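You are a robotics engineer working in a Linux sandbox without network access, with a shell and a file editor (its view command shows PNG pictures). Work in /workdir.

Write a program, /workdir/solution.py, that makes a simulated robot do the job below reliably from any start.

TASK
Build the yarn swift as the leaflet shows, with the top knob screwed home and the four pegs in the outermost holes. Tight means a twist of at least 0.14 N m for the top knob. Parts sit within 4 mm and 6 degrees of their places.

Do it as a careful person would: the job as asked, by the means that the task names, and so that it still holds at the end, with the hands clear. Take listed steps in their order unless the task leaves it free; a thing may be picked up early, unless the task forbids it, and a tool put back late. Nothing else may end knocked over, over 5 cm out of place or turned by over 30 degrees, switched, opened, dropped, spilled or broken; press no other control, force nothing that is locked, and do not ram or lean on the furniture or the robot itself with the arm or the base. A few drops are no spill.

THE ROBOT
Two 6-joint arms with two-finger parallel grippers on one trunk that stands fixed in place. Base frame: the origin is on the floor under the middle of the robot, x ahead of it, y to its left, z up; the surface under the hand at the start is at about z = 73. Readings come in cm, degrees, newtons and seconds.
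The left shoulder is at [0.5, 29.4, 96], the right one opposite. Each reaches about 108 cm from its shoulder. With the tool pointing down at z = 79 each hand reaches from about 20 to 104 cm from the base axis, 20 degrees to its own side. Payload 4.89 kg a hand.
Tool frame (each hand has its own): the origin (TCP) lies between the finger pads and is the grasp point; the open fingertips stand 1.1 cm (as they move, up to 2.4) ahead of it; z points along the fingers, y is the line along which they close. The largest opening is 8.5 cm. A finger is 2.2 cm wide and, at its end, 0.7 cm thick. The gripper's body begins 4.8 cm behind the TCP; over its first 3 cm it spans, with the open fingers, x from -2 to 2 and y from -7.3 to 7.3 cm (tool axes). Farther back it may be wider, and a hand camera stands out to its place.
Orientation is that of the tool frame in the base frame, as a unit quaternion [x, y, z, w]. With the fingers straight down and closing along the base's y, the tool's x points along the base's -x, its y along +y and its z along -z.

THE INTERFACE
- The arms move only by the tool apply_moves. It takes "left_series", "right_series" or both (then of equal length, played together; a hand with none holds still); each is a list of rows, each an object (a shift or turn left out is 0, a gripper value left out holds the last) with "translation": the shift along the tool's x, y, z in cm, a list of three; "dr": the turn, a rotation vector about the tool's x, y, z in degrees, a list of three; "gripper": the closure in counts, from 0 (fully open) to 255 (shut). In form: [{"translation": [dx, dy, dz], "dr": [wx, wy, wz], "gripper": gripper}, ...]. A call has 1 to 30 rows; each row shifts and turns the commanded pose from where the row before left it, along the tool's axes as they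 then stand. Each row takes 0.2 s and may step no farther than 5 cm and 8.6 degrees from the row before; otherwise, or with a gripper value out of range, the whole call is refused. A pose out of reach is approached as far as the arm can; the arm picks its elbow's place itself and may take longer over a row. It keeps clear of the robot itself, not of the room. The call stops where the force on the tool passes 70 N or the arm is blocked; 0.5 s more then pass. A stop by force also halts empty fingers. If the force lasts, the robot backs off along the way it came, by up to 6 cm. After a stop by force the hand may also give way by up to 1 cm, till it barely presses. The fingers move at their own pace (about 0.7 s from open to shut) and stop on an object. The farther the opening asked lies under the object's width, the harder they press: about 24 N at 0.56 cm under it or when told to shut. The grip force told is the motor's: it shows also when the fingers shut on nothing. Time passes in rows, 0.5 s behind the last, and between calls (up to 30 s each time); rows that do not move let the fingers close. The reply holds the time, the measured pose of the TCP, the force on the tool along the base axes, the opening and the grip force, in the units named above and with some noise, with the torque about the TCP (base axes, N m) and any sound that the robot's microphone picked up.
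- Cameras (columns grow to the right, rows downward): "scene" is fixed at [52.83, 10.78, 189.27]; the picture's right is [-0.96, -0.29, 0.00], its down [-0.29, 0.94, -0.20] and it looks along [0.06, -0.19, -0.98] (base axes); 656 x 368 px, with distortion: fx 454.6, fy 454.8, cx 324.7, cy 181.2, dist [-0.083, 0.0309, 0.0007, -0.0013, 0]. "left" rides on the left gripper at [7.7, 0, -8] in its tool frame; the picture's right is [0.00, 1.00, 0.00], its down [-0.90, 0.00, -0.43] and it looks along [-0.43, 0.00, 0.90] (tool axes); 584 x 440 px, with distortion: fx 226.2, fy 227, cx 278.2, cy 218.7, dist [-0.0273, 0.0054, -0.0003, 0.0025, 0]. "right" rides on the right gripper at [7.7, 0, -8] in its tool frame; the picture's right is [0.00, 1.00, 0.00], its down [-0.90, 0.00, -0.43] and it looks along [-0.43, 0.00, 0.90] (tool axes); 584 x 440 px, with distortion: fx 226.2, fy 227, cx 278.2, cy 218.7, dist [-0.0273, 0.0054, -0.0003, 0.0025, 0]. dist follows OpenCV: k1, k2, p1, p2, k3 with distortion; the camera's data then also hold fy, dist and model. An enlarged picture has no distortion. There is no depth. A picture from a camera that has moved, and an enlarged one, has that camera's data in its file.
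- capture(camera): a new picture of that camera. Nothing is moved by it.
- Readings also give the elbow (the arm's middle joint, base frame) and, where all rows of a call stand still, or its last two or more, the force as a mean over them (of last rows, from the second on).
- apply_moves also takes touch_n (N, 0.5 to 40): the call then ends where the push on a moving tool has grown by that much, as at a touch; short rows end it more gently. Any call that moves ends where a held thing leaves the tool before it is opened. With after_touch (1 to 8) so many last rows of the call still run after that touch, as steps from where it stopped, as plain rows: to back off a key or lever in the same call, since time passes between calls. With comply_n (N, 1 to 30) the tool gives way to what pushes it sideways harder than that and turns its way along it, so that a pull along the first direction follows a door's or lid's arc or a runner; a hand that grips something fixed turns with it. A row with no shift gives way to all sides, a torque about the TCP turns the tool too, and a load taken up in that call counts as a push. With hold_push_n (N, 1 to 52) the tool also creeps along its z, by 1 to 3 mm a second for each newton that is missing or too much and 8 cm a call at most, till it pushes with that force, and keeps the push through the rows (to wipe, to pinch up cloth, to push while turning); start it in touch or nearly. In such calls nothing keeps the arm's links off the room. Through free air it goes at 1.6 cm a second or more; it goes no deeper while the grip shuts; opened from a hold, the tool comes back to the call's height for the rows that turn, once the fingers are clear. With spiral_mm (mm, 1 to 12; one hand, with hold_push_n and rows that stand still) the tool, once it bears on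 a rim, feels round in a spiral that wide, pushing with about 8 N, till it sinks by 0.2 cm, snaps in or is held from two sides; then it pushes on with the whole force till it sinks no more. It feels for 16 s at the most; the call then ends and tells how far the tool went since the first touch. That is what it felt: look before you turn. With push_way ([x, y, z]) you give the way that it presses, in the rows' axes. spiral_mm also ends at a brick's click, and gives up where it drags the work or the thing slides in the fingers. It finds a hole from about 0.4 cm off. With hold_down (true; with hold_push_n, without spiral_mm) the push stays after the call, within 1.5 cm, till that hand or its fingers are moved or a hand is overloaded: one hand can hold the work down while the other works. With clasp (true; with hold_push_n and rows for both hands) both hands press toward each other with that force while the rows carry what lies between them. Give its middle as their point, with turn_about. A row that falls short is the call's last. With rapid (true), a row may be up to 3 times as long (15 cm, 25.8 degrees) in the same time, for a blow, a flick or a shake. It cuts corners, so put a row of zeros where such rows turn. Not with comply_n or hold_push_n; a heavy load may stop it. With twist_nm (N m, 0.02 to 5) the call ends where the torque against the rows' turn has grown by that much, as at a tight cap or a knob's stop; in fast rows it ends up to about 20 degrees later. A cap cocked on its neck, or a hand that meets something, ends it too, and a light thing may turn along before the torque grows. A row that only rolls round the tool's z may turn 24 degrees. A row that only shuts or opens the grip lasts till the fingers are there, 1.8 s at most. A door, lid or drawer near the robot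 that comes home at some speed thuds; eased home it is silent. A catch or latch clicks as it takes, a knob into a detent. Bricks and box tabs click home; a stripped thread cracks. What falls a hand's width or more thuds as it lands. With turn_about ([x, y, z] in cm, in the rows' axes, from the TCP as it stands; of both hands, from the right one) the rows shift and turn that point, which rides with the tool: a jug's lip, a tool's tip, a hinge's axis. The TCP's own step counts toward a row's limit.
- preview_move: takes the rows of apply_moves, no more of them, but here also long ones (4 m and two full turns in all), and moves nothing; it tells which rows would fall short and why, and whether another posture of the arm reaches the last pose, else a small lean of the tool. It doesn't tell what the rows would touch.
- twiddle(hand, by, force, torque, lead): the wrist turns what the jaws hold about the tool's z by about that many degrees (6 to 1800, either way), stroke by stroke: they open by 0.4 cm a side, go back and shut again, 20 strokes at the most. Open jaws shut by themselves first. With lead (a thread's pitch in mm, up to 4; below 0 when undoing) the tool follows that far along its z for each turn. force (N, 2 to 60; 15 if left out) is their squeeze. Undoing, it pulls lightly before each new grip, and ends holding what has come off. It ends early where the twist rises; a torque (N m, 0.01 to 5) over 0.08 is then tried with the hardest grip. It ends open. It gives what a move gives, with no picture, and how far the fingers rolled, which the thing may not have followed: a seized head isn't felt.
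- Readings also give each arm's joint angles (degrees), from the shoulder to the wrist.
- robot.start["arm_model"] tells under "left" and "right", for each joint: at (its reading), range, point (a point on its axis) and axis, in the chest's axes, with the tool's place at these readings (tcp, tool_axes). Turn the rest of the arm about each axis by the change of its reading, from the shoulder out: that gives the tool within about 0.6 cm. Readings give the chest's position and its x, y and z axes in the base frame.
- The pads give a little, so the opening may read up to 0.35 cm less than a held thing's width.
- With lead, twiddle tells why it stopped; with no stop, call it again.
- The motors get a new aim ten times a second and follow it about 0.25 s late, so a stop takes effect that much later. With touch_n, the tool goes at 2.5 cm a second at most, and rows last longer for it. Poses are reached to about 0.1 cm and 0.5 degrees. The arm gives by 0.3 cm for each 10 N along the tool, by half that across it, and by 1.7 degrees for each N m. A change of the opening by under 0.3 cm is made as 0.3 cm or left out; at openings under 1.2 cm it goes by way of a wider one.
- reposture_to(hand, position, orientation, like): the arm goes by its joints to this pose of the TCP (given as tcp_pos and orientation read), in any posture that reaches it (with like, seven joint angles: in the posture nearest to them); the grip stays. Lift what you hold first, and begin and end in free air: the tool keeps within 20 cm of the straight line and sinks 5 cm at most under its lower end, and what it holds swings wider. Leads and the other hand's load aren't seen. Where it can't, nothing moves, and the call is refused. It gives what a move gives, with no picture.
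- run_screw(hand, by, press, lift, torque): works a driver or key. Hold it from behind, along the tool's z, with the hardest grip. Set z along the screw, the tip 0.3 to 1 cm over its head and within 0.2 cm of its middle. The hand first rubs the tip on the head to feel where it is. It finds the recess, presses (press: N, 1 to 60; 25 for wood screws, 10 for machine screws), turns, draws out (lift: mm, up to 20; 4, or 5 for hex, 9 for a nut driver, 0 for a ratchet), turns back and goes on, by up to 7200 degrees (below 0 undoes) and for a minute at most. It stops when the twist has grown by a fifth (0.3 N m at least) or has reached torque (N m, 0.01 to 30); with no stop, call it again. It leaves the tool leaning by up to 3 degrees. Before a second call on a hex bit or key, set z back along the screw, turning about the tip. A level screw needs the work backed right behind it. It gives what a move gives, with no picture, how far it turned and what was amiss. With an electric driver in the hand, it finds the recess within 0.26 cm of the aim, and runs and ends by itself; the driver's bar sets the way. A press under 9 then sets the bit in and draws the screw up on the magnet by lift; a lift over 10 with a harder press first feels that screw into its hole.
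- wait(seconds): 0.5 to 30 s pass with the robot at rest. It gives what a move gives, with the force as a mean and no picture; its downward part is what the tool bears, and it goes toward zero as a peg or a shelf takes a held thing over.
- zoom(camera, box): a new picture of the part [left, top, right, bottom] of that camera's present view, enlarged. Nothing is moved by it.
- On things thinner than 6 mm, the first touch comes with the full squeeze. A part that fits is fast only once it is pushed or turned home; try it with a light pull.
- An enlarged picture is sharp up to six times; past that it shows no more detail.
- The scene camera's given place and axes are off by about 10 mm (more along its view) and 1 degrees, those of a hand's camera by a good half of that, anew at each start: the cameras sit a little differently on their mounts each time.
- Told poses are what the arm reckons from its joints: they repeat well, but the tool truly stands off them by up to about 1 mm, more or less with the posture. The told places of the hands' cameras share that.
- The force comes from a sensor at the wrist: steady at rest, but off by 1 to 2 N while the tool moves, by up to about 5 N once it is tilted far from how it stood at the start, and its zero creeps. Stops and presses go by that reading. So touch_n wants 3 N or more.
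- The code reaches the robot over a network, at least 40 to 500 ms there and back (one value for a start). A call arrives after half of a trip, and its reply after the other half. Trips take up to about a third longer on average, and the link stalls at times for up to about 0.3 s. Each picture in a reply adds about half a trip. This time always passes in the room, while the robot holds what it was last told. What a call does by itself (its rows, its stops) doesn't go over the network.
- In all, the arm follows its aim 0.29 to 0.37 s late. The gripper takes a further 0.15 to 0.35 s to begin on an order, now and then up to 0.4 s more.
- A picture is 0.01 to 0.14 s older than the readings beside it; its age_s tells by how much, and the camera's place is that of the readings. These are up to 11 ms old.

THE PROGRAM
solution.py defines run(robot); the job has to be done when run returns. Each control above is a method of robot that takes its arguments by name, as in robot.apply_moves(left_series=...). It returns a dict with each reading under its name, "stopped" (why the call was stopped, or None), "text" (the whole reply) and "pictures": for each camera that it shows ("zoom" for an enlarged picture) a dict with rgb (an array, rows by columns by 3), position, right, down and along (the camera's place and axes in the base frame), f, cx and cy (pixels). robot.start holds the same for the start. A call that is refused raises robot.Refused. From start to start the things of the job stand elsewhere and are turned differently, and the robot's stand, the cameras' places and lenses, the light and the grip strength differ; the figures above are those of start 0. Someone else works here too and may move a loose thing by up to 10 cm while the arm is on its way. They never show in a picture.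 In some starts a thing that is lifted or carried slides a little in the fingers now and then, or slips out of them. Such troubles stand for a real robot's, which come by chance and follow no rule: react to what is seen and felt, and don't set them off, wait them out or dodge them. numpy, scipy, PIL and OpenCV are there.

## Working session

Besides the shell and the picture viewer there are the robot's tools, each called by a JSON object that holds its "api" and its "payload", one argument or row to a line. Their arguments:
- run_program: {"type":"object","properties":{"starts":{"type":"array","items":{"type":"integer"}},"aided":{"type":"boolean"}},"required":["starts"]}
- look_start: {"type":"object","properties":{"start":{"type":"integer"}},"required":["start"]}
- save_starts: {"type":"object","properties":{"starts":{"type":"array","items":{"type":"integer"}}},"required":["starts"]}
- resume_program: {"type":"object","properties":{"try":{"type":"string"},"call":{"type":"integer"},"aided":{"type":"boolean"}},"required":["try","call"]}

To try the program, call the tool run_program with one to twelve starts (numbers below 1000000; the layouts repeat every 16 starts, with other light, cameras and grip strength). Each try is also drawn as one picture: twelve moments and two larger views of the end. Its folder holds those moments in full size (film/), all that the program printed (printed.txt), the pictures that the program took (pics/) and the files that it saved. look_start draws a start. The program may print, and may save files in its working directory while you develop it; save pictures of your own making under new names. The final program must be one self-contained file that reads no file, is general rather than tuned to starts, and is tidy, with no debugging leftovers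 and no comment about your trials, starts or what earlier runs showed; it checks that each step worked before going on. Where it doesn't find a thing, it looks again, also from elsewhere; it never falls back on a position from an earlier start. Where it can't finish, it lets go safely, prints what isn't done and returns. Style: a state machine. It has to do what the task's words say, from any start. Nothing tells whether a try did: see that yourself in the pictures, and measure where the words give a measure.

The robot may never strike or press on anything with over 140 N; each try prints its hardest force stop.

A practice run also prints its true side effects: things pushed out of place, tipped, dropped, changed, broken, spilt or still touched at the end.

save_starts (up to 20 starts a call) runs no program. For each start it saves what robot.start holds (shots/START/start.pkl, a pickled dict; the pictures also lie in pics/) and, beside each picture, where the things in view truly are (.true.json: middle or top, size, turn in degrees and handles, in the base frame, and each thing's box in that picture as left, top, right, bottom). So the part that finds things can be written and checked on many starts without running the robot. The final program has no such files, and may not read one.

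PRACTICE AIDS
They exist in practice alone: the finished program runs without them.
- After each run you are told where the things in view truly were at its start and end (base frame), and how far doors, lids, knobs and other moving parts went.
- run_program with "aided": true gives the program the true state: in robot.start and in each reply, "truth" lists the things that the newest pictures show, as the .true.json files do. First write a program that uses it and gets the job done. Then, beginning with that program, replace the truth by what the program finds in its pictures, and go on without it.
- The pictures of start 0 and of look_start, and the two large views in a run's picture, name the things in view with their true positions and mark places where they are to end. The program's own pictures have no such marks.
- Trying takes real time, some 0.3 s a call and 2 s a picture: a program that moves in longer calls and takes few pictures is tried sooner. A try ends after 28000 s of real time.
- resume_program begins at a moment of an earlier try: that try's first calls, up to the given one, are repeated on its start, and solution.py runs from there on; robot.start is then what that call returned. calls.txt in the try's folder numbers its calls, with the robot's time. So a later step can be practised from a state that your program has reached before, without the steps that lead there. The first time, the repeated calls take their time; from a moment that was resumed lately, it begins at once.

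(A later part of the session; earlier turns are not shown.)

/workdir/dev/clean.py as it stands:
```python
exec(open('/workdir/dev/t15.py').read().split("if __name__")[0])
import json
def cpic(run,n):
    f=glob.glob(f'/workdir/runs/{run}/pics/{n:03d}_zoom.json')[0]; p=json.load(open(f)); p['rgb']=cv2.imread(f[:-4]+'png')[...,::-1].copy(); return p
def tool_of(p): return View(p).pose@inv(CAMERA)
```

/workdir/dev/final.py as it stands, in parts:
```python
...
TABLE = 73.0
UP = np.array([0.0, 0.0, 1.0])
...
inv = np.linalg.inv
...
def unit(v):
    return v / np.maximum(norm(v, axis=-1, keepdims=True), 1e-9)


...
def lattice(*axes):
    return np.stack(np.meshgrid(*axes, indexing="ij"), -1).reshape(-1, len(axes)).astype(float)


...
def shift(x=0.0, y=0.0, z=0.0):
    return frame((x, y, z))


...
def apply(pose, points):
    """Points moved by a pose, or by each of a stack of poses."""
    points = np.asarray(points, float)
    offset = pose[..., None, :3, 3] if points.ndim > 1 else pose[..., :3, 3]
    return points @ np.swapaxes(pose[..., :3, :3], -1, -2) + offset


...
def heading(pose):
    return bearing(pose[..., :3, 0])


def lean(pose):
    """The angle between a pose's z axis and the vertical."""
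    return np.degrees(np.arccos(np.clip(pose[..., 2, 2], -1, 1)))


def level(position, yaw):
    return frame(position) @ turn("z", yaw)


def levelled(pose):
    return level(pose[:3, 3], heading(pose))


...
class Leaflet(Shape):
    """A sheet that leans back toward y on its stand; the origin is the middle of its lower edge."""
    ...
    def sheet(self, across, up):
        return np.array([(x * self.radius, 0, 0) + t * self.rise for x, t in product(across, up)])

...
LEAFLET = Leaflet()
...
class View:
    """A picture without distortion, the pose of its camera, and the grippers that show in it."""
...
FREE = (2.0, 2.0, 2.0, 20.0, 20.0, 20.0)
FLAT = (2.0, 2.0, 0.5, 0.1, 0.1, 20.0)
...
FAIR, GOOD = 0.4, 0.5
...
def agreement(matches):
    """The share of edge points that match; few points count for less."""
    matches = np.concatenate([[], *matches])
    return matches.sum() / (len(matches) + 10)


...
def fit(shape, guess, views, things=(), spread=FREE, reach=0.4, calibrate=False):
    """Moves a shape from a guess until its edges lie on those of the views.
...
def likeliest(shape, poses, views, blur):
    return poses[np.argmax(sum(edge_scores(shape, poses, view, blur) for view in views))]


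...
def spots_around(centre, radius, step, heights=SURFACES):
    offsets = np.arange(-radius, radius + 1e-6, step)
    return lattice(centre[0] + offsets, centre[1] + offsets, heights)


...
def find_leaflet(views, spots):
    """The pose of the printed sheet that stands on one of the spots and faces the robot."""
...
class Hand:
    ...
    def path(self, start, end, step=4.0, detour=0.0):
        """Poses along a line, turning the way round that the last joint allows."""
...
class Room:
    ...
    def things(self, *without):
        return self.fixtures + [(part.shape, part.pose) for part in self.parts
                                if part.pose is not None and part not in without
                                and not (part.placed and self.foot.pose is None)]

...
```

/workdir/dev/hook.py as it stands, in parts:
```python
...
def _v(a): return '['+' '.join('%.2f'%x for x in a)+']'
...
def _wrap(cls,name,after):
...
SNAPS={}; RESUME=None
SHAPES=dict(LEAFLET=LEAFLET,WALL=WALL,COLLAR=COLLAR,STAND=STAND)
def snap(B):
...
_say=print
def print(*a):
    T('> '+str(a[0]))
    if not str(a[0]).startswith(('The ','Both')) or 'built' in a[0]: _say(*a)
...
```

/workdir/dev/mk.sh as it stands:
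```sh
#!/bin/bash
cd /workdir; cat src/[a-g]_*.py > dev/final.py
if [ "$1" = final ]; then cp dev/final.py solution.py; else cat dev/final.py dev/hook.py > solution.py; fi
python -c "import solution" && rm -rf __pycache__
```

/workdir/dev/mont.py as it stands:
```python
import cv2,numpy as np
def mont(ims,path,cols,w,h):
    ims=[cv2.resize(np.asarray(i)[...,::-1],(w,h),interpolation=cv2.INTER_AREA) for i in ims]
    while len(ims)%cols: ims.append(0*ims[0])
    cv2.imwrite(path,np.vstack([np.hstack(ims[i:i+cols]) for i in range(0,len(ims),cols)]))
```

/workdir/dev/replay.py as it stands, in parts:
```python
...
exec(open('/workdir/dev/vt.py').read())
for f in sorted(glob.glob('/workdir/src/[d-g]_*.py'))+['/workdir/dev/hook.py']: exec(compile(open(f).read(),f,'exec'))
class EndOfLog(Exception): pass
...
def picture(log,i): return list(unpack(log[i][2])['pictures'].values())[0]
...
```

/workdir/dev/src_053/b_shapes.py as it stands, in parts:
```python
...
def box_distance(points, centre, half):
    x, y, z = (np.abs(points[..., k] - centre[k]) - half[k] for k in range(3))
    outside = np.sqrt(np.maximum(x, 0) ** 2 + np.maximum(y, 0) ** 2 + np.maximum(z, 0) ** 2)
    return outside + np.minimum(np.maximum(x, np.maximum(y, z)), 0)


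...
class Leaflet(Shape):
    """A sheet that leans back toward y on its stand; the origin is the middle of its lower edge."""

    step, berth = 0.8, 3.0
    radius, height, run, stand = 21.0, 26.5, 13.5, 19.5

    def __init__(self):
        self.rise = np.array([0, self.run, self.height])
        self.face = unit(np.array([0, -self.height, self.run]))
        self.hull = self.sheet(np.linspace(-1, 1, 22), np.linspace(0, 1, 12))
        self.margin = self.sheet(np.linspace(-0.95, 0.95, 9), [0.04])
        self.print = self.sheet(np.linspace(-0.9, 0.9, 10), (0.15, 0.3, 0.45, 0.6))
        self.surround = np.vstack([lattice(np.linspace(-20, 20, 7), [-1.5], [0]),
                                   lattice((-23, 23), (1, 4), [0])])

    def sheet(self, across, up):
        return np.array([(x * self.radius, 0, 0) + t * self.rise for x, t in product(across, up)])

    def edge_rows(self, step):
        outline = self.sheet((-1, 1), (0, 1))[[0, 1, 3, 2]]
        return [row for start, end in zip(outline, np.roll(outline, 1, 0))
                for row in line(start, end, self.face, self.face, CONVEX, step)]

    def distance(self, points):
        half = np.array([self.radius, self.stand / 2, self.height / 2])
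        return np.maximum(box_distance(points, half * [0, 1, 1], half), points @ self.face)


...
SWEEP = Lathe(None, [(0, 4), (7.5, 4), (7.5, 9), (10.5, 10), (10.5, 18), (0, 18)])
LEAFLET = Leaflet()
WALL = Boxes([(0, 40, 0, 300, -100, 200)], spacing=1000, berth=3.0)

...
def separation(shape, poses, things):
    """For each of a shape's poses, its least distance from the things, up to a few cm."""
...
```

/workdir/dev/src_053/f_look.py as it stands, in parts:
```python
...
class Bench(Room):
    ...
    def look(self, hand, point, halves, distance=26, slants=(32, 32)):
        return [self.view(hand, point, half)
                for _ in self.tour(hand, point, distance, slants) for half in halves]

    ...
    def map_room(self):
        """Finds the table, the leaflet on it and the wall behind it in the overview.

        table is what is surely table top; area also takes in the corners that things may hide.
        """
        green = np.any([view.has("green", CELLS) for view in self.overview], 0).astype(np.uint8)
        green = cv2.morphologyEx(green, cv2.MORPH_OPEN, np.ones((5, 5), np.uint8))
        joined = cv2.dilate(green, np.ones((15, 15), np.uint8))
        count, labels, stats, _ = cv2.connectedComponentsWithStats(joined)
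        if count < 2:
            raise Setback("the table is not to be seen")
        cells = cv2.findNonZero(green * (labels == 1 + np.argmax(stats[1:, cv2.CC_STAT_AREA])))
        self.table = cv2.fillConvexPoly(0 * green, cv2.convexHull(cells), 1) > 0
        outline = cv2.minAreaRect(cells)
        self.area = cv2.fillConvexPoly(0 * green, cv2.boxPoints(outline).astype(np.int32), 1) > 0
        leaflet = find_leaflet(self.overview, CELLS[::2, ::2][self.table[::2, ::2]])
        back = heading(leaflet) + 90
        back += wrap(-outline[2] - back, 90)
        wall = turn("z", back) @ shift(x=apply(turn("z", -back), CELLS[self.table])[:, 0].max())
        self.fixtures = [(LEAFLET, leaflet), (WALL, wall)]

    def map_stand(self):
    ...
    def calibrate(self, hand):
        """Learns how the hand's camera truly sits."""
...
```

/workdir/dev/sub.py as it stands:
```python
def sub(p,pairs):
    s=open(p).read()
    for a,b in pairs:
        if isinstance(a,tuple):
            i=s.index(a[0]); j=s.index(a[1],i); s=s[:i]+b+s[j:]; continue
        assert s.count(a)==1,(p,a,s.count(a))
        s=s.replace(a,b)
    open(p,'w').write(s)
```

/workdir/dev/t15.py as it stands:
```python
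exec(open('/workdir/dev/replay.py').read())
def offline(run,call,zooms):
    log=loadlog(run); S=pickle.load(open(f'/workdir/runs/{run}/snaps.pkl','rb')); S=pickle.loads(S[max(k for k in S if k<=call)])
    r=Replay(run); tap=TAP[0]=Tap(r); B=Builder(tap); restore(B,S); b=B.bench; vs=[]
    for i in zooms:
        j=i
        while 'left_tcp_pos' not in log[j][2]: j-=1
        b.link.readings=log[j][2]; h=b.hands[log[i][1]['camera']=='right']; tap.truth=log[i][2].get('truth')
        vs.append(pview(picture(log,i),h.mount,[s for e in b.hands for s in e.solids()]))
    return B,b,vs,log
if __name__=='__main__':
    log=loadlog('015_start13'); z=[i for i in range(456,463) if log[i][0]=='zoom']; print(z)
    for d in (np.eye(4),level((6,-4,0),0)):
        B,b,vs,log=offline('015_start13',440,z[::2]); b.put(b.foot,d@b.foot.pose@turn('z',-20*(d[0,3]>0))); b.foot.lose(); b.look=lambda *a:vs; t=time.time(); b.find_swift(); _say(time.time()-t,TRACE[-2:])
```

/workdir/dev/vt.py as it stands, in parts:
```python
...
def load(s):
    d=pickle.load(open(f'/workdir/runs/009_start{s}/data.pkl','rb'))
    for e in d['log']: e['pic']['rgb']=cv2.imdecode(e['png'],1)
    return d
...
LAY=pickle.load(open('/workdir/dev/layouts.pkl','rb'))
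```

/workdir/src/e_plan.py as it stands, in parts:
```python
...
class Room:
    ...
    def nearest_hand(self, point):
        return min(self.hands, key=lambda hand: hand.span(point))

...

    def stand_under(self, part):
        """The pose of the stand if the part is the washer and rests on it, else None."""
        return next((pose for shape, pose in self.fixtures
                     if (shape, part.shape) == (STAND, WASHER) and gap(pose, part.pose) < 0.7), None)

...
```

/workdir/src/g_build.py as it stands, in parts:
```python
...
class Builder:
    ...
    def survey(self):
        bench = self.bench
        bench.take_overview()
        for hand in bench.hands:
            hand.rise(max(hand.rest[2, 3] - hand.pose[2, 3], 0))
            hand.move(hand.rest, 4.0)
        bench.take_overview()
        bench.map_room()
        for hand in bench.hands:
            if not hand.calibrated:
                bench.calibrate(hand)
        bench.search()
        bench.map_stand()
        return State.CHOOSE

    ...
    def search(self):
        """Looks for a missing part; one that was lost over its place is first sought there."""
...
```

```bash
cd /workdir && cat > dev/v3.py <<'E'
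exec(open('/workdir/dev/clean.py').read())
for zs in ([490,492,494],[549,552,554],[557,559,561],[536,538,540]):
    B,b,views,log=offline('054_start211',445,zs)
    L=b.fixtures[0][1]; t=[t for t in log[494][2]['truth'] if t['name']=='leaflet'][0]
    true=level((*t['centre'][:2],73),t['yaw'])@shift(y=-9.65)
    rough=level((*L[:2,3],TABLE),heading(L)); t0=time.time()
    moves=lattice(*[np.arange(-6,6.1,.5)]*2,np.arange(-8,9,1.5))
    poses=rough@level(moves*[1,1,0],moves[:,2])
    g=likeliest(LEAFLET,poses,views,.4)
    for sp in (FLAT,FREE):
        f=fit(LEAFLET,g,views,b.things()[2:],sp,.6); e=inv(true)@f.pose
        _say(zs,'%.2f'%f.quality,_v(e[:3,3]),'%.1f %.1f'%(heading(e),lean(e)),_v((inv(true)@g)[:3,3]),'%.1f'%(time.time()-t0))
E
python dev/v3.py | cut -c1-400; grep -n "TABLE *=" src/*.py
```

```text
[490, 492, 494] 0.77 [0.19 0.16 0.28] -0.1 0.0 [0.22 0.31 0.00] 0.6
[490, 492, 494] 0.84 [0.09 0.17 0.27] -0.0 2.5 [0.22 0.31 0.00] 0.6
[549, 552, 554] 0.64 [-0.71 -0.03 0.56] 0.0 0.0 [-0.28 0.30 0.00] 0.5
[549, 552, 554] 0.62 [-0.71 -0.04 0.56] 0.0 1.8 [-0.28 0.30 0.00] 0.5
[557, 559, 561] 0.70 [0.22 0.07 0.36] -0.1 0.1 [-0.28 0.30 0.00] 0.6
[557, 559, 561] 0.84 [0.15 -0.03 0.52] -0.3 2.9 [-0.28 0.30 0.00] 0.6
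[536, 538, 540] 0.79 [0.41 0.22 0.27] 0.1 0.0 [0.22 0.31 0.00] 0.5
[536, 538, 540] 0.81 [0.43 0.23 0.26] 0.1 2.0 [0.22 0.31 0.00] 0.6
src/a_head.py:20:TABLE = 73.0
```

```bash
cd /workdir && cat > dev/v3.py <<'E'
exec(open('/workdir/dev/clean.py').read())
for zs in ([490,492,494,549,552,554,557,559,561,536,538,540,531,533],):
    B,b,views,log=offline('054_start211',445,zs)
    L=b.fixtures[0][1]; t=[t for t in log[494][2]['truth'] if t['name']=='leaflet'][0]
    true=level((*t['centre'][:2],73),t['yaw'])@shift(y=-9.65)
    for run,h in ((13.5,26.5),(12.3,26.5),(12.3,26.3),(12.2,26.1),(12.0,26.3),(14.5,26.3)):
        Leaflet.run=run; Leaflet.height=h; S=Leaflet()
        f=fit(S,true@shift(z=.25),views,b.things()[2:],FREE,.8); e=inv(true)@f.pose
        _say(run,h,'%.2f'%f.quality,_v(e[:3,3]),'%.1f'%(heading(e)),_v(e[:3,2]),_v(apply(e,S.rise)), 'top %.2f'%agreement(m[o[:,2]>h-.1] for o,m in f.marks))
E
python dev/v3.py | cut -c1-400; python - <<'E'
import json,glob
s=set()
for f in glob.glob('/workdir/shots/*/pics/*scene.true.json'):
    d=json.load(open(f)); d=d if isinstance(d,list) else d.get('things',d)
    for t in d:
        if t['name']=='leaflet': s.add(tuple(t['size']))
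print(s)
E
```

```text
13.5 26.5 0.74 [0.17 0.03 0.49] -0.0 [-0.00 0.05 1.00] [0.16 14.94 26.23] top 0.00
12.3 26.5 0.64 [0.16 0.05 0.46] -0.2 [-0.00 0.07 1.00] [0.08 14.17 26.03] top 0.00
12.3 26.3 0.65 [0.16 0.05 0.46] -0.2 [-0.00 0.07 1.00] [0.08 14.15 25.84] top 0.00
12.2 26.1 0.63 [0.16 0.05 0.45] -0.2 [-0.01 0.07 1.00] [0.08 13.93 25.70] top 0.00
12.0 26.3 0.63 [0.17 0.06 0.45] -0.2 [-0.00 0.07 1.00] [0.09 13.82 25.87] top 0.01
14.5 26.3 0.74 [0.17 0.03 0.49] -0.0 [-0.00 0.02 1.00] [0.16 15.08 26.48] top 0.00
{(42.0, 19.3, 26.5)}
```

```bash
cd /workdir && cat > dev/v4.py <<'E'
exec(open('/workdir/dev/clean.py').read())
import os
for d in sorted(glob.glob('/workdir/runs/054_*')):
    log=pickle.load(open(d+'/log00.pkl','rb'))
    zs=[i for i,l in enumerate(log) if l[0]=='zoom'][:6]
    t=[t for i in zs for t in log[i][2]['truth'] if t['name']=='leaflet'][0]
    true=level((*t['centre'][:2],73.5),t['yaw'])@shift(y=-9.62)
    views=[View(picture(log,i)) for i in zs]; out=d[-3:]
    face=unit(np.array([0,-25.7,14.85]))
    for run,h in ((13.5,26.5),(14.85,25.7)):
        Leaflet.run=run; Leaflet.height=h; LEAFLET=Leaflet()
        P=find_leaflet(views,spots_around(np.round(true[:3,3]),10,2,[TABLE])); e=inv(true)@P
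        c=apply(e,LEAFLET.sheet((-1,1),(0,1)))
        out+='  | x%.1f z%.1f n%s'%(e[0,3],e[2,3],np.round(c@face,1))
    _say(out)
E
python dev/v4.py | cut -c1-400
```

```text
208  | x1.6 z0.8 n[-0.4  1.1 -0.5  1. ]  | x1.6 z1.3 n[ 0.1  0.1 -0.  -0. ]Traceback (most recent call last):
  File "/workdir/dev/v4.py", line 6, in <module>
    t=[t for i in zs for t in log[i][2]['truth'] if t['name']=='leaflet'][0]
      ~~~~~~~~~~~~~~~~~~~~~~~~~~~~~~~~~~~~~~~~~~~~~~~~~~~~~~~~~~~~~~~~~~~^^^
IndexError: list index out of range
```

```bash
cd /workdir && python - <<'E'
s=open('dev/v4.py').read()
s=s.replace("t=[t for i in zs for t in log[i][2]['truth'] if t['name']=='leaflet'][0]","t=[t for l in log for t in l[2].get('truth') or [] if t['name']=='leaflet']\n    if not t: continue\n    t=t[0]")
open('dev/v4.py','w').write(s)
E
python dev/v4.py | cut -c1-400
```

```text
208  | x1.6 z0.8 n[-0.4  1.1 -0.5  1. ]  | x1.6 z1.3 n[ 0.1  0.1 -0.  -0. ]
209  | x-0.4 z-1.9 n[-0.5  1.  -0.2  1.4]  | x-0.2 z0.8 n[1.8 1.8 2.  2. ]
210  | x-0.9 z0.5 n[1.  2.6 1.3 2.9]  | x-0.9 z0.4 n[1.  1.  1.2 1.2]
211  | x-1.8 z1.0 n[3.5 5.1 3.1 4.7]  | x-1.5 z0.9 n[3.4 3.4 3.  3. ]
212  | x1.3 z-3.3 n[-0.1  1.5 -0.9  0.7]  | x1.6 z-0.5 n[2.  2.  1.5 1.5]
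214  | x0.0 z2.0 n[2.3 3.9 2.8 4.4]  | x-0.0 z1.8 n[2.3 2.3 2.7 2.7]
215  | x-0.5 z0.0 n[1.3 2.9 0.8 2.4]  | x-0.4 z-0.1 n[1.2 1.2 0.8 0.8]
217  | x0.6 z-0.5 n[-2.2 -0.7 -1.8 -0.2]  | x0.6 z0.1 n[-1.7 -1.7 -1.2 -1.2]
219  | x0.5 z-2.0 n[-1.9 -0.3 -2.4 -0.8]  | x1.4 z1.9 n[1.1 1.1 1.3 1.3]
220  | x1.1 z0.5 n[-2.6 -1.1 -2.  -0.4]  | x1.1 z0.4 n[-2.7 -2.7 -1.7 -1.7]
221  | x-0.3 z0.4 n[2.8 4.3 2.1 3.7]  | x-0.2 z0.2 n[2.6 2.6 2.1 2.1]
222  | x1.8 z0.1 n[-1.6 -0.  -2.2 -0.6]  | x1.7 z-0.0 n[-1.5 -1.5 -2.3 -2.3]
```

```bash
cd /workdir && cp -r src dev/src_056 && python - <<'E'
import sys; sys.path.insert(0,'dev')
from sub import sub
sub('src/b_shapes.py',[
('''    step, berth = 0.8, 3.0
    radius, height, run, stand = 21.0, 26.5, 13.5, 19.5

    def __init__(self):
''','''    step = 0.8
    radius, height, run, stand, sill = 21.0, 25.7, 14.85, 19.5, 0.5

    def __init__(self, berth):
        self.berth = berth
'''),
('''        return np.maximum(box_distance(points, half * [0, 1, 1], half), points @ self.face)
''','''        return np.maximum(box_distance(points, half * [0, 1, 1], half + self.sill * UP), points @ self.face)
'''),
('LEAFLET = Leaflet()\n','ROUGH_LEAFLET, LEAFLET, NEAR_LEAFLET = Leaflet(berth=4.0), Leaflet(berth=3.0), Leaflet(berth=0.4)\n')])
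sub('src/f_look.py',[
('self.fixtures = [(LEAFLET, leaflet), (WALL, wall)]\n','''self.fixtures = [(ROUGH_LEAFLET, leaflet), (WALL, wall)]

    def measure_leaflet(self):
        """Improves on the overview's rough place of the leaflet."""
        rough = self.fixtures[0][1]
        rough = level((*rough[:2, 3], TABLE + LEAFLET.sill), heading(rough))
        spot = apply(rough, (0, -6, 0))
        views = self.look(self.nearest_hand(spot), spot, [34], 42, (30, 35, 35))
        moves = lattice(*[np.arange(-7, 7.1, 0.5)] * 2, np.arange(-6, 7, 1.5))
        guess = likeliest(LEAFLET, rough @ level(moves * [1, 1, 0], moves[:, 2]), views, 0.4)
        result = fit(LEAFLET, guess, views, spread=FLAT, reach=0.6)
        if result.quality > GOOD:
            self.fixtures[0] = LEAFLET, levelled(result.pose)
''')])
sub('src/e_plan.py',[
('''    def stand_under(self, part):''','''    def mind_leaflet(self, part):
        """The hands give the leaflet a wide berth, except to fetch a part that lies close to it."""
        shape, pose = self.fixtures[0]
        if shape is not ROUGH_LEAFLET:
            close = separation(part.shape, part.pose[None], [(LEAFLET, pose)])[0] < 1
            self.fixtures[0] = NEAR_LEAFLET if close else LEAFLET, pose

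    def stand_under(self, part):''')])
sub('src/g_build.py',[
('''                bench.calibrate(hand)
        bench.search()''','''                bench.calibrate(hand)
        with suppress(Setback):
            bench.measure_leaflet()
        bench.search()'''),
('''        bench = self.bench
        aims = (''','''        bench = self.bench
        bench.mind_leaflet(part)
        aims = (''')])
sub('dev/hook.py',[('SHAPES=dict(LEAFLET=LEAFLET,','SHAPES=dict(LEAFLET=LEAFLET,ROUGH_LEAFLET=ROUGH_LEAFLET,NEAR_LEAFLET=NEAR_LEAFLET,')])
open('dev/hook.py','a').write('''
def _leaf(s,r):
    P=s.fixtures[0][1]; ts=[t for t in TAP[0].truth or [] if t['name']=='leaflet']
    e=ts and [inv(level((*ts[0]['centre'][:2],73.5),ts[0]['yaw'])@shift(y=-9.62))@P]
    return '  leaflet berth %.1f at %s y%.1f %s'%(s.fixtures[0][0].berth,_v(apply(P,(0,9.62,0))),heading(P),e and 'E%s %.1f'%(_v(e[0][:3,3]),heading(e[0])))
_wrap(Bench,'measure_leaflet',_leaf)
''')
E
grep -n "LEAFLET" src/*.py dev/mock.py | cut -c1-150; python dev/mkres.py 054_start211 445 UNTIL=6 PAT=12 'PREP="b.measure_leaflet()"'
```

```text
src/b_shapes.py:273:ROUGH_LEAFLET, LEAFLET, NEAR_LEAFLET = Leaflet(berth=4.0), Leaflet(berth=3.0), Leaflet(berth=0.4)
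src/c_vision.py:347:    tests = (("paper", LEAFLET.margin), ("green", LEAFLET.surround), ("print", LEAFLET.print))
src/c_vision.py:354:    return levelled(fit(LEAFLET, poses[best], [view], spread=(4, 4, 1, 1, 1, 10), reach=3).pose)
src/e_plan.py:208:        if shape is not ROUGH_LEAFLET:
src/e_plan.py:209:            close = separation(part.shape, part.pose[None], [(LEAFLET, pose)])[0] < 1
src/e_plan.py:210:            self.fixtures[0] = NEAR_LEAFLET if close else LEAFLET, pose
src/f_look.py:86:        self.fixtures = [(ROUGH_LEAFLET, leaflet), (WALL, wall)]
src/f_look.py:91:        rough = level((*rough[:2, 3], TABLE + LEAFLET.sill), heading(rough))
src/f_look.py:95:        guess = likeliest(LEAFLET, rough @ level(moves * [1, 1, 0], moves[:, 2]), views, 0.4)
src/f_look.py:96:        result = fit(LEAFLET, guess, views, spread=FLAT, reach=0.6)
src/f_look.py:98:            self.fixtures[0] = LEAFLET, levelled(result.pose)
src/f_look.py:115:        self.bare &= LEAFLET.distance(apply(inv(self.fixtures[0][1]), CELLS + UP)) > 2
dev/mock.py:37:        s.bare&=LEAFLET.distance(apply(inv(s.fixtures[0][1]),CELLS+UP))>2
call 445
```

{"api": "resume_program", "payload": {
  "try": "054_start211",
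  "call": 445,
  "aided": true
}}

```text
start 211: the program ran to its end; ended at 1847 s after 240 calls; force stops 0; side effects: none; picture: runs/057_start211/film.png
truly, at the start (base frame, cm): swift foot middle [69.7, 14.3, 76.8], turned -34.0 degrees; cross foot middle [50.1, -6.2, 74.9], turned -45.0 degrees; spacer middle [38.1, -2.6, 74.9], turned -135.0 degrees; brass washer middle [44.9, -8.5, 74.9], turned -135.0 degrees; swift arm middle [87.8, 30.4, 75.0], turned -67.0 degrees; swift arm middle [96.6, 35.7, 75.5], turned -53.0 degrees; yarn peg middle [33.6, -4.9, 79.7], turned -135.0 degrees; yarn peg middle [37.8, -9.1, 79.7], turned -135.0 degrees; yarn peg middle [42.0, -13.4, 79.7], turned -135.0 degrees; yarn peg middle [46.3, -17.7, 79.7], turned -135.0 degrees; top knob middle [52.1, -18.6, 75.2], turned 67.0 degrees; parts board middle [46.0, -10.3, 74.3], turned -135.0 degrees; leaflet middle [86.1, -13.1, 86.3], turned -134.0 degrees
truly, at the end (base frame, cm): swift foot middle [65.7, 18.1, 76.8], turned -40.0 degrees; cross foot middle [65.6, 18.2, 74.1], turned -130.0 degrees; spacer middle [65.7, 18.2, 76.3], turned -130.0 degrees; brass washer middle [65.6, 18.1, 77.6], turned 148.0 degrees; swift arm middle [65.6, 18.1, 78.7], turned 48.0 degrees; swift arm middle [65.6, 18.1, 78.7], turned -43.0 degrees; yarn peg middle [33.6, -4.9, 79.7], turned -135.0 degrees; yarn peg middle [37.8, -9.1, 79.7], turned -135.0 degrees; yarn peg middle [42.0, -13.4, 79.7], turned -135.0 degrees; yarn peg middle [46.2, -17.7, 79.7], turned -135.0 degrees; top knob middle [65.7, 18.1, 81.6], turned 85.0 degrees; parts board middle [46.0, -10.3, 74.3], turned -135.0 degrees; parts board middle [94.0, 33.9, 73.8], turned -143.0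 degrees; leaflet middle [86.1, -13.1, 86.3], turned -134.0 degrees
t 1846 calls 241 cpu 259
```

```bash
cd /workdir && cut -c1-170 runs/057_start211/trace.txt | head -60
```

```text
   8  1026   leaflet berth 3.0 at [85.84 -13.32 73.48] y-134.0 E[0.33 -0.03 -0.02] -0.0
  14  1035   refit foot q0.71 at [65.66 18.09 76.87] y140 l0.1 E[-0.04 -0.11 0.07] tl0 dy0.1
  14  1035  ! inspect: the knob is not on the swift
  74  1380   ident top knob q0.68 at [75.88 -7.46 74.86] y-144 l76.4 E[-0.12 0.04 0.06] tl78; left 0
  74  1380 SEARCH knob -> CHOOSE
  79  1418   refit knob q0.74 at [76.01 -7.49 74.81] y-141 l77.2 E[0.01 0.01 0.01] tl78
  79  1418 PICK knob -> DRAG
  79  1418   dragging right at [76.53 -7.79 78.98] ang [150.00 -0.00 -0.00] stroke [-2.60 1.50 0.00]
  86  1457    apply r z82.45 F[1.0, -1.7, -0.5] w0.00 
  91  1464   refit knob q0.78 at [76.00 -7.49 74.84] y-133 l77.3 E[-0.00 0.01 0.04] tl78
  96  1476    apply r z79.06 F[0.3, -2.1, 0.4] w0.00 stopped in row 21 (right hand): the forc
  98  1483    apply r z78.95 F[0.8, -1.3, -0.3] w0.00 
 100  1487 DRAG knob -> CHOOSE
 105  1506   refit knob q0.76 at [75.25 -7.21 74.82] y-53 l89.9 E[0.05 -0.11 0.02] tl90
 105  1506 PICK knob -> SWING
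 109  1520   refit lower  q0.63 at [65.71 18.05 78.78] y-177 l1.9 E[0.01 -0.15 0.08] tl0 dy-0.3
 112  1532    apply l z83.86 F[-1.9, 0.2, -0.9] w4.72 
 117  1538   refit lower  q0.61 at [65.65 18.07 78.73] y-177 l1.6 E[-0.05 -0.13 0.03] tl0 dy-0.3
 122  1548    apply l z80.35 F[-1.7, -0.4, -0.9] w4.72 
 127  1557   took lower  left ang [-177.48 -0.03 -1.49] w3.04
 134  1575   refit foot q0.55 at [65.72 18.08 76.73] y140 l0.0 E[0.12 -0.12 -0.07] tl0 dy0.1
 134  1575   refit lower  q0.58 at [65.55 18.03 78.66] y-132 l0.8 E[0.05 -0.17 -0.04] tl180 dy-89.3
 134  1575 SWING knob -> CHOOSE
 139  1593   refit knob q0.77 at [75.23 -7.11 74.77] y-53 l89.6 E[0.03 -0.01 -0.03] tl90
 142  1608    apply r z79.53 F[-0.1, -0.6, 0.5] w5.26 
 147  1615   refit knob q0.76 at [75.23 -7.11 74.77] y-53 l89.7 E[0.03 -0.01 -0.03] tl90
 152  1625    apply r z76.45 F[-0.6, -0.5, 0.3] w5.26 
 154  1629   took knob right ang [-142.35 0.81 29.97] w3.55
 157  1632   hold knob q0.77 at [75.48 -7.34 78.73] y-54 l89.4 E[0.08 0.06 -0.07] tl90 in [-1.99 0.01 2.00]
 157  1632 PICK knob -> SET_ASIDE
 159  1640    apply r z76.74 F[1.0, -0.8, 0.6] w3.55 stopped in row 14 (right hand): the forc
 161  1645 SET_ASIDE knob -> CHOOSE
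 166  1662   refit knob q0.81 at [60.41 -2.85 74.82] y-172 l77.6 E[0.01 -0.15 0.12] tl78
 169  1675    apply l z79.58 F[-0.7, -0.2, 0.7] w5.23 
 174  1682   refit knob q0.77 at [60.40 -2.83 74.83] y-143 l77.7 E[-0.00 -0.13 0.13] tl78
 179  1692    apply l z76.20 F[-0.9, -0.1, 0.8] w5.23 
 184  1701   took knob left ang [-144.34 -27.54 -0.26] w3.51
 187  1703   hold knob q0.79 at [60.40 -2.86 78.82] y-146 l78.3 E[0.00 -0.06 0.12] tl78 in [-1.42 -0.01 2.66]
 187  1703 PICK knob -> SET_ASIDE
 189  1715    apply l z75.86 F[-1.9, -0.2, -1.1] w3.51 stopped in row 13 (left hand): the force
 191  1719 SET_ASIDE knob -> CHOOSE
 196  1735   refit knob q0.82 at [43.95 9.94 74.42] y-89 l0.1 E[-0.05 -0.06 -0.08] tl0
 199  1746    apply r z79.78 F[0.3, -0.7, 0.1] w5.03 
 204  1752   refit knob q0.75 at [43.95 9.94 74.43] y-92 l0.2 E[-0.05 -0.06 -0.07] tl0
 208  1760    apply r z76.30 F[0.4, -0.7, 0.1] w5.03 
 213  1769   took knob right ang [-134.97 -0.32 0.13] w3.51
 216  1772   hold knob q0.75 at [43.94 9.92 78.45] y-135 l0.0 E[-0.06 0.02 0.05] tl0 in [-0.05 -0.00 3.30]
 216  1772 PICK knob -> PLACE
 219  1777   hold knob q0.69 at [65.70 18.10 84.85] y-130 l0.3 E[-0.00 -0.00 0.05] tl0 in [-0.05 -0.00 3.31]
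 219  1777   refit foot q0.58 at [65.62 18.25 76.64] y140 l0.0 E[0.02 0.05 -0.16] tl0 dy0.2
 221  1777   hold knob q0.70 at [65.70 18.10 84.85] y-130 l0.3 E[-0.00 -0.00 0.05] tl0 in [-0.04 -0.00 3.31]
 221  1777   refit foot q0.63 at [65.63 18.21 76.70] y140 l0.0 E[0.03 0.01 -0.10] tl0 dy0.2
 224  1782   hold knob q0.72 at [65.74 18.21 82.65] y-130 l0.4 E[0.04 0.01 -0.05] tl0 in [-0.05 -0.02 3.32]
 224  1782   refit foot q0.59 at [65.59 18.15 77.03] y140 l0.0 E[-0.01 -0.05 0.23] tl0 dy0.2
 227  1785   hold knob q0.69 at [65.51 18.17 82.95] y-130 l0.3 E[0.01 0.07 0.05] tl1 in [-0.09 -0.02 3.32]
 227  1785   refit foot q0.60 at [65.45 18.29 77.02] y140 l0.0 E[-0.15 0.09 0.22] tl0 dy0.2
 230  1788   hold knob q0.71 at [65.42 18.26 82.95] y-130 l0.4 E[0.02 0.06 -0.05] tl0 in [-0.09 -0.03 3.31]
 230  1788   refit foot q0.60 at [65.55 18.15 77.09] y140 l0.0 E[-0.05 -0.05 0.29] tl0 dy0.3
 232  1794    apply r z83.56 F[0.0, -1.5, 0.4] w3.51 stopped in row 7 (right hand): the force
 233  1836    twidd r z83.48 F[0.6, -1.6, -0.2] w5.19 
```

```bash
cd /workdir && tail -8 runs/057_start211/trace.txt | cut -c1-150; cp -r src dev/src_057; dev/mk.sh; awk 'length>110' src/*.py; sed -n 1,60p dev/mock.py | cut -c1-200; (timeout 500 python dev/mock.py 8 | tail -5 | cut -c1-200 & timeout 500 python dev/mock.py 13 | tail -5 | cut -c1-200; wait)
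```

```text
 232  1794    apply r z83.56 F[0.0, -1.5, 0.4] w3.51 stopped in row 7 (right hand): the force
 233  1836    twidd r z83.48 F[0.6, -1.6, -0.2] w5.19 
 234  1839 PLACE knob -> CHECK
 240  1846   refit foot q0.56 at [65.67 18.13 76.76] y140 l0.0 E[-0.03 0.03 -0.04] tl0 dy0.0
 240  1846   offset knob [0.05 -0.05 0.64] l0.5 y-0.0 at [65.60 18.11 81.65] y-124 l0.5 E[-0.10 0.01 0.05] tl0
 240  1846 > The knob is on.
 240  1846 CHECK knob -> CHOOSE
 240  1846 > t 1846 calls 241 cpu 259
import sys,os
exec(open('/workdir/dev/vt.py').read())
for f in sorted(glob.glob('/workdir/src/[d-g]_*.py')): exec(compile(open(f).read(),f,'exec'))
Hand.heft=lambda s:s.upthrust
class Fake:
    class Refused(Exception): pass
    def __init__(s,n):
        s.start=pickle.load(open(f'/workdir/shots/{n}/start.pkl','rb')); s.r=dict(s.start); s.t=0; s.calls=0; s.pics=0; s.turns=0
    def apply_moves(s,left_series=None,right_series=None,**k):
        r=dict(s.r); s.calls+=1
        for side,rows in (('left',left_series),('right',right_series)):
            if not rows: continue
            T=frame(r[side+'_tcp_pos'],Rotation.from_quat(r[side+'_orientation']).as_matrix())
            assert len(rows)<=30
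            for row in rows:
                d=np.array(row.get('translation',[0,0,0.])); w=np.array(row.get('dr',[0,0,0.]))
                if norm(d)>5 or norm(w)>8.6: raise s.Refused(f'{d} {w}')
                T=T@frame(d,Rotation.from_rotvec(w,degrees=True).as_matrix())
                if 'gripper' in row:
                    o=max(8.53-0.0335*row['gripper'],0)
                    if row['gripper']>250:
                        p=min((p for p in s.b.parts if p.pose is not None),key=lambda p:p.shape.distance(apply(inv(p.pose),T[:3,3]))); o=p.shape.width-.1
                    r[side+'_grip_width']=o
            r[side+'_tcp_pos']=T[:3,3].tolist(); r[side+'_orientation']=Rotation.from_matrix(T[:3,:3]).as_quat().tolist()
            r[side+'_contact_force']=[0,0,max(0,(83.8+10.6-5.75-.3-T[2,3])*14)]
        s.t+=.2*len(left_series or right_series)+.9
        r['stopped']=None; s.r=r; return r
    def twiddle(s,hand,**k):
        s.turns+=k['by']; s.t+=k['by']/12; r=dict(s.r); r['stopped']='rose to the torque' if s.turns>2000 else ''; r[hand+'_grip_width']=4.4; s.r=r; return r
class MB(Bench):
    def site_faults(s,f): return s.room_faults(f)+s.reach_faults(f)
    def view(s,*a): s.link.robot.pics+=1; s.link.robot.t+=.6; return None
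    def take_overview(s): s.overview=[View(p) for p in start_pics(s.n).values()]
    def calibrate(s,h): h.calibrated=True
    def map_bare_table(s,hand):
        s.bare=s.inside(s.table,CELLS)>2
        s.bare&=LEAFLET.distance(apply(inv(s.fixtures[0][1]),CELLS+UP))>2
        for t in LAY[s.n%16]:
            if t['name'] in('parts board','swift arm'): s.bare&=box_distance(apply(inv(level(t['centre'],t['yaw'])),CELLS*[1,1,0]+UP*t['centre'][2]),np.zeros(3),np.array(t['size'])/2)>(0 if t['name']!
    def search(s):
        s.searches+=1
        arms=[LOWER_ARM,UPPER_ARM]
        for t in LAY[s.n%16]:
            sh={'swift foot':FOOT,'cross foot':CROSS,'spacer':SPACER,'brass washer':WASHER,'top knob':KNOB,'yarn peg':PEG}.get(t['name'])
            if t['name']=='swift arm': sh=arms[t['tilt']>90]; t=dict(t,tilt=0)
            if sh and s.missing(sh):
                P=level(t['centre'],t['yaw'])@turn('z',90*FLIP*(t['tilt']>5))@turn('y',t['tilt'])@shift(z=-t['size'][2]/2)
                if 5<t['tilt'] and sh.extent<5:
                    bd=min((u for u in LAY[s.n%16] if u['name']=='parts board'),key=lambda u:norm(np.subtract(u['centre'],t['centre']))); Bp=level(bd['centre'],bd['yaw']); q=apply(inv(Bp),np.array(t['
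                    dirn=bd['yaw']+((0 if q[0]>0 else 180) if abs(q[0])-8.5>abs(q[1])-16 else (90 if q[1]>0 else -90))
                    P=level(t['centre'],dirn)@turn('y',t['tilt'])@shift(z=-t['size'][2]/2)
                if sh is FOOT: P[2,3]=73.2
                if sh is CROSS: P[2,3]+=.2
                s.put(s.missing(sh)[0],P)
        if s.missing(): print('missing',[p.name for p in s.missing()]); raise SystemExit
    def refit(s,part,views,reach=0): pass
    def refit_hold(s,hand,views): pass
    def inspect(s,hand,part):
        s.look(hand,part.goal()[:3,3]+min(part.shape.height/2,3)*UP,(18,7),27,(40,40))
        part.pose=spun_like(part.shape,part.base.pose@part.seat,part.pose)
== 13
== 8Traceback (most recent call last):
  File "/workdir/dev/mock.py", line 81, in <module>
    try: B.run()
         ~~~~~^^
  File "/workdir/src/g_build.py", line 42, in run
    state = getattr(self, state.value)()
  File "/workdir/src/g_build.py", line 63, in survey
    bench.measure_leaflet()
    ~~~~~~~~~~~~~~~~~~~~~^^
  File "/workdir/src/f_look.py", line 95, in measure_leaflet
    guess = likeliest(LEAFLET, rough @ level(moves * [1, 1, 0], moves[:, 2]), views, 0.4)
  File "/workdir/src/c_vision.py", line 237, in likeliest
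    return poses[np.argmax(sum(edge_scores(shape, poses, view, blur) for view in views))]
                           ~~~^^^^^^^^^^^^^^^^^^^^^^^^^^^^^^^^^^^^^^^^^^^^^^^^^^^^^^^^^
  File "/workdir/src/c_vision.py", line 237, in <genexpr>
    return poses[np.argmax(sum(edge_scores(shape, poses, view, blur) for view in views))]
                               ~~~~~~~~~~~^^^^^^^^^^^^^^^^^^^^^^^^^^
  File "/workdir/src/c_vision.py", line 221, in edge_scores
    sigma = max(1.0, blur * view.focal / np.median(view.project(poses[:, :3, 3])[1]))
                            ^^^^^^^^^^
AttributeError: 'NoneType' object has no attribute 'focal'
Traceback (most recent call last):
  File "/workdir/dev/mock.py", line 81, in <module>
    try: B.run()
         ~~~~~^^
  File "/workdir/src/g_build.py", line 42, in run
    state = getattr(self, state.value)()
  File "/workdir/src/g_build.py", line 63, in survey
    bench.measure_leaflet()
    ~~~~~~~~~~~~~~~~~~~~~^^
  File "/workdir/src/f_look.py", line 95, in measure_leaflet
    guess = likeliest(LEAFLET, rough @ level(moves * [1, 1, 0], moves[:, 2]), views, 0.4)
  File "/workdir/src/c_vision.py", line 237, in likeliest
    return poses[np.argmax(sum(edge_scores(shape, poses, view, blur) for view in views))]
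                           ~~~^^^^^^^^^^^^^^^^^^^^^^^^^^^^^^^^^^^^^^^^^^^^^^^^^^^^^^^^^
  File "/workdir/src/c_vision.py", line 237, in <genexpr>
    return poses[np.argmax(sum(edge_scores(shape, poses, view, blur) for view in views))]
                               ~~~~~~~~~~~^^^^^^^^^^^^^^^^^^^^^^^^^^
  File "/workdir/src/c_vision.py", line 221, in edge_scores
    sigma = max(1.0, blur * view.focal / np.median(view.project(poses[:, :3, 3])[1]))
                            ^^^^^^^^^^
AttributeError: 'NoneType' object has no attribute 'focal'
```

```bash
cd /workdir && python - <<'E'
import sys; sys.path.insert(0,'dev')
from sub import sub
sub('dev/mock.py',[("    def calibrate(s,h): h.calibrated=True\n","""    def calibrate(s,h): h.calibrated=True
    def measure_leaflet(s):
        P=s.fixtures[0][1]; spot=apply(level((*P[:2,3],73.5),heading(P)),(0,-6,0)); s.look(s.nearest_hand(spot),spot,[34],42,(30,35,35))
        t=[t for t in LAY[s.n%16] if t['name']=='leaflet']
        s.fixtures[0]=LEAFLET,level((*t[0]['centre'][:2],73.5),t[0]['yaw'])@shift(y=-9.62) if t else P
""")])
E
sed -n 64,100p dev/mock.py | cut -c1-220; time (for n in 0 2 4 6 8 10 12 14; do timeout 250 python dev/mock.py $n 2>&1 | tail -3 | cut -c1-260; done > dev/o0.txt & for n in 1 3 5 7 9 11 13 15; do timeout 250 python dev/mock.py $n 2>&1 | tail -3 | cut -c1-260; done > dev/o1.txt; wait); cat dev/o0.txt dev/o1.txt
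```

```text
        part.pose=spun_like(part.shape,part.base.pose@part.seat,part.pose)
class MBuilder(Builder):
    def lower(s):
        h=s.hand; h.feel(shift(z=h.part.level_goal()[2,3]-h.part.pose[2,3])@h.pose,.3); return True
    stick=lower
    def pick(s):
        st=Builder.pick(s); h=s.hand
        if st is State.SWING: s.log.append('SWING %d'%s.angle); return st
        s.log.append('%s:%s%s p%d s%d'%(s.part.name[:3],h.side[0].upper(),'' if st is State.PLACE else '*',tool_angles(h.pose)[1],slant(h.pose))); return st
    def plan_tighten(s):
        r=Builder.plan_tighten(s); s.log.append('TIGHT %s %.1f/%.1f'%(r[0].hand.side[0],r[0].cost,r[1].cost)); return r
    def site(s):
        a=s.foot.pose.copy(); f=None; st=Builder.site(s); s.log.append('site %.0f/%.0f fault %.1f->%.1f'%(gap(a,s.foot.pose),wrap(heading(a)-heading(s.foot.pose)),*s.bench.site_faults(np.array([a,s.foot.pose])))); return
_print=print
def print(*a,**k):
    if str(a[0]).startswith(('The ','Both')) and 'built' not in a[0]: return
    _print(*a,**k)
FLIP=int(os.environ.get('FLIP',0))
for n in [int(a) for a in sys.argv[1:]]:
    r=Fake(n); B=MBuilder(r); B.bench=b=MB(r); b.n=n; B.foot=B.part=b.foot; r.b=b; B.log=[]; B.PATIENCE=2
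    t0=time.time(); print('==',n)
    try: B.run()
    except SystemExit: pass
    print('  ','; '.join(B.log)); print('   sim %.0fs calls %d pics %d cpu %.0fs'%(r.t,r.calls,r.pics,time.time()-t0))
The yarn swift is built.
   site 4/5 fault 9.7->0.0; cro:L p0 s0; spa:L p-20 s19; was:R p20 s19; low:L p10 s10; upp:L p20 s19; kno:R p0 s0; TIGHT r 0.3/5.3; peg:R p0 s0; peg:L p0 s0; peg:L p10 s9; peg:R p0 s0
   sim 1245s calls 348 pics 204 cpu 40s
The yarn swift is built.
   site 3/15 fault 7.0->0.0; cro:L p0 s0; spa:R p20 s20; was:R p20 s19; low:L p0 s0; upp:L p10 s9; kno:R* p11 s12; kno:L p0 s0; TIGHT l 0.3/5.3; peg:L p0 s0; peg:L p-10 s10; peg:L p0 s0; peg:L p0 s0
   sim 1269s calls 358 pics 209 cpu 27s
The yarn swift is built.
   site 2/5 fault 3.7->0.0; cro:L p0 s0; spa:L p-10 s9; was:R p20 s19; low:L p0 s0; upp:L p10 s9; kno:R p0 s0; TIGHT r 0.3/5.4; peg:R p0 s0; peg:L p0 s0; peg:L p0 s0; peg:R p0 s0
   sim 1222s calls 345 pics 204 cpu 39s
The yarn swift is built.
   site 7/15 fault 7.6->0.0; cro:L p0 s0; spa:R p20 s20; was:R p20 s19; low:L p0 s0; upp:L p9 s10; kno:R p19 s22; TIGHT r 0.2/5.4; peg:L p0 s0; peg:L p0 s0; peg:L p0 s0; peg:L p10 s9
   sim 1220s calls 343 pics 204 cpu 41s
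Not done: knob, peg in the lower arm, peg in the lower arm, peg in the upper arm, peg in the upper arm.
   site 7/-10 fault 6.3->0.0; cro:L p0 s0; spa:L p9 s10; was:R p19 s19; low:L p-10 s9; upp:L p-10 s9; kno:R* p-16 s32; kno:R* p-25 s25
   sim 478s calls 150 pics 93 cpu 23s
The yarn swift is built.
   site 2/25 fault 9.5->0.4; cro:R p0 s0; spa:R p0 s0; was:R p19 s19; low:L p0 s0; upp:L p-9 s10; kno:R p0 s0; TIGHT r 0.3/5.3; peg:R p0 s0; peg:L p0 s0; peg:L p0 s0; peg:R p0 s0
   sim 1200s calls 343 pics 204 cpu 37s
The yarn swift is built.
   site 3/-10 fault 4.0->0.0; cro:L p2 s2; spa:L p0 s0; was:L p19 s19; low:L p0 s0; upp:L p-9 s9; kno:R p0 s0; TIGHT r 0.2/5.4; peg:L p-10 s9; peg:L p0 s0; peg:L p0 s0; peg:L p0 s0
   sim 1187s calls 341 pics 204 cpu 28s
The yarn swift is built.
   site 0/0 fault 0.0->0.0; cro:R p6 s5; spa:R p15 s16; was:R p20 s19; low:L p0 s0; upp:L p10 s9; kno:L p0 s0; TIGHT r 0.3/5.4; peg:L p0 s0; peg:R p-20 s19; peg:R p0 s0; peg:L p0 s0
   sim 1199s calls 329 pics 201 cpu 28s
The yarn swift is built.
   site 6/0 fault 3.1->0.0; cro:R p0 s0; spa:R p-19 s20; was:R p19 s19; low:L p0 s0; upp:L p0 s0; kno:R p0 s0; TIGHT r 0.2/5.3; peg:L p0 s0; peg:R p0 s0; peg:R p0 s0; peg:L p-10 s10
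   sim 1238s calls 346 pics 204 cpu 23s
The yarn swift is built.
   site 3/5 fault 3.2->0.0; cro:L p0 s0; spa:L p-10 s9; was:R p20 s20; low:L p0 s0; upp:L p9 s9; kno:R p0 s0; TIGHT r 0.3/5.4; peg:L p0 s0; peg:L p0 s0; peg:L p0 s0; peg:L p0 s0
   sim 1242s calls 345 pics 204 cpu 34s
The yarn swift is built.
   site 8/-10 fault 7.1->0.0; cro:L p0 s0; spa:L p-12 s13; was:L p19 s19; low:L p0 s0; upp:L p0 s0; kno:R p0 s0; TIGHT r 0.3/5.4; peg:L p0 s0; peg:L p0 s0; peg:L p0 s0; peg:L p0 s0
   sim 1210s calls 343 pics 204 cpu 34s
The yarn swift is built.
   site 2/-5 fault 3.2->0.0; cro:R p0 s0; spa:L p-9 s9; was:R p20 s19; low:L p0 s0; upp:L p0 s0; kno:R p0 s0; TIGHT r 0.3/5.4; peg:R p-19 s19; peg:R p0 s0; peg:R p0 s0; peg:R p9 s9
   sim 1241s calls 345 pics 204 cpu 29s
The yarn swift is built.
   site 4/-10 fault 4.7->0.0; cro:R p0 s0; spa:R p0 s0; was:R p20 s20; low:L p0 s0; upp:L p0 s0; kno:R p0 s0; TIGHT r 0.2/5.3; peg:R p0 s0; peg:R p0 s0; peg:L p0 s0; peg:R p0 s0
   sim 1232s calls 344 pics 204 cpu 28s
The yarn swift is built.
   site 16/-25 fault 8.0->0.0; cro:L p0 s0; spa:R p10 s9; was:R p20 s20; low:L p10 s9; upp:L p-20 s19; kno:R p0 s0; TIGHT r 0.3/5.4; peg:L p0 s0; peg:L p0 s0; peg:R p-19 s19; peg:R p0 s0
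   sim 1230s calls 347 pics 204 cpu 36s
The yarn swift is built.
   site 4/-25 fault 7.9->0.1; cro:L p0 s0; spa:L p-18 s21; was:L p20 s19; low:L p0 s0; upp:L p0 s0; kno:L p10 s21; TIGHT l 0.3/inf; peg:L p0 s0; peg:L p0 s0; peg:L p0 s0; peg:L p9 s9
   sim 1145s calls 324 pics 201 cpu 20s
The yarn swift is built.
   site 0/0 fault 0.0->0.0; cro:R p0 s0; spa:R p9 s9; was:R p20 s20; low:L p19 s19; upp:L p0 s0; kno:R p0 s0; TIGHT r 0.3/5.3; peg:R p0 s0; peg:R p0 s0; peg:R p0 s0; peg:L p0 s0
   sim 1186s calls 328 pics 201 cpu 33s
real	4m28.655s
user	8m15.971s
sys	0m5.614s
```

```bash
cd /workdir && sed -i 's/B.PATIENCE=2/B.PATIENCE=5/' dev/mock.py; grep -h "tighten \|took foot\|SITE" runs/*_start221/trace.txt runs/0[1-4]*_start13/trace.txt runs/*_start29/trace.txt runs/*_start45/trace.txt runs/*_start61/trace.txt 2>/dev/null | cut -c1-120 | head -30; grep -n "src" dev/vt.py; mkdir -p /tmp/old && sed 's#/workdir/src/#/workdir/dev/src_056/#' dev/vt.py > /tmp/old/vt.py && sed 's#/workdir/src/#/workdir/dev/src_056/#; s#/workdir/dev/vt.py#/tmp/old/vt.py#' dev/mock.py > /tmp/old/mock.py; (python dev/mock.py 8 | cut -c1-260 & python /tmp/old/mock.py 13 | cut -c1-260; wait)
```

```text
 137   371   took foot left ang [-141.46 -0.22 -0.29] w4.00
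 146   390 SITE foot -> CHOOSE
 433   947   tighten left 0.0 helper inf
 124   258   took foot left ang [-140.99 -0.07 0.15] w4.00
 133   273 SITE foot -> CHOOSE
3:for f in sorted(glob.glob('/workdir/src/[a-c]_*.py')): exec(compile(open(f).read(),f,'exec'))
== 13
The yarn swift is built.
   site 4/-25 fault 8.5->1.3; cro:L p0 s0; spa:L p-18 s21; was:L p20 s19; low:L p0 s0; upp:L p0 s0; kno:L p10 s21; TIGHT l 0.3/inf; peg:L p0 s0; peg:L p0 s0; peg:L p0 s0; peg:L p9 s9
   sim 1132s calls 321 pics 198 cpu 19s
== 8
The yarn swift is built.
   site 7/-10 fault 6.3->0.0; cro:L p0 s0; spa:L p9 s10; was:R p19 s19; low:L p-10 s9; upp:L p-10 s9; kno:R* p-16 s32; kno:R* p-25 s25; kno:R p0 s0; TIGHT r 0.3/5.4; peg:R p0 s0; peg:L p0 s0; peg:L p-20 s20; peg:L p0 s0
   sim 1314s calls 375 pics 214 cpu 34s
```

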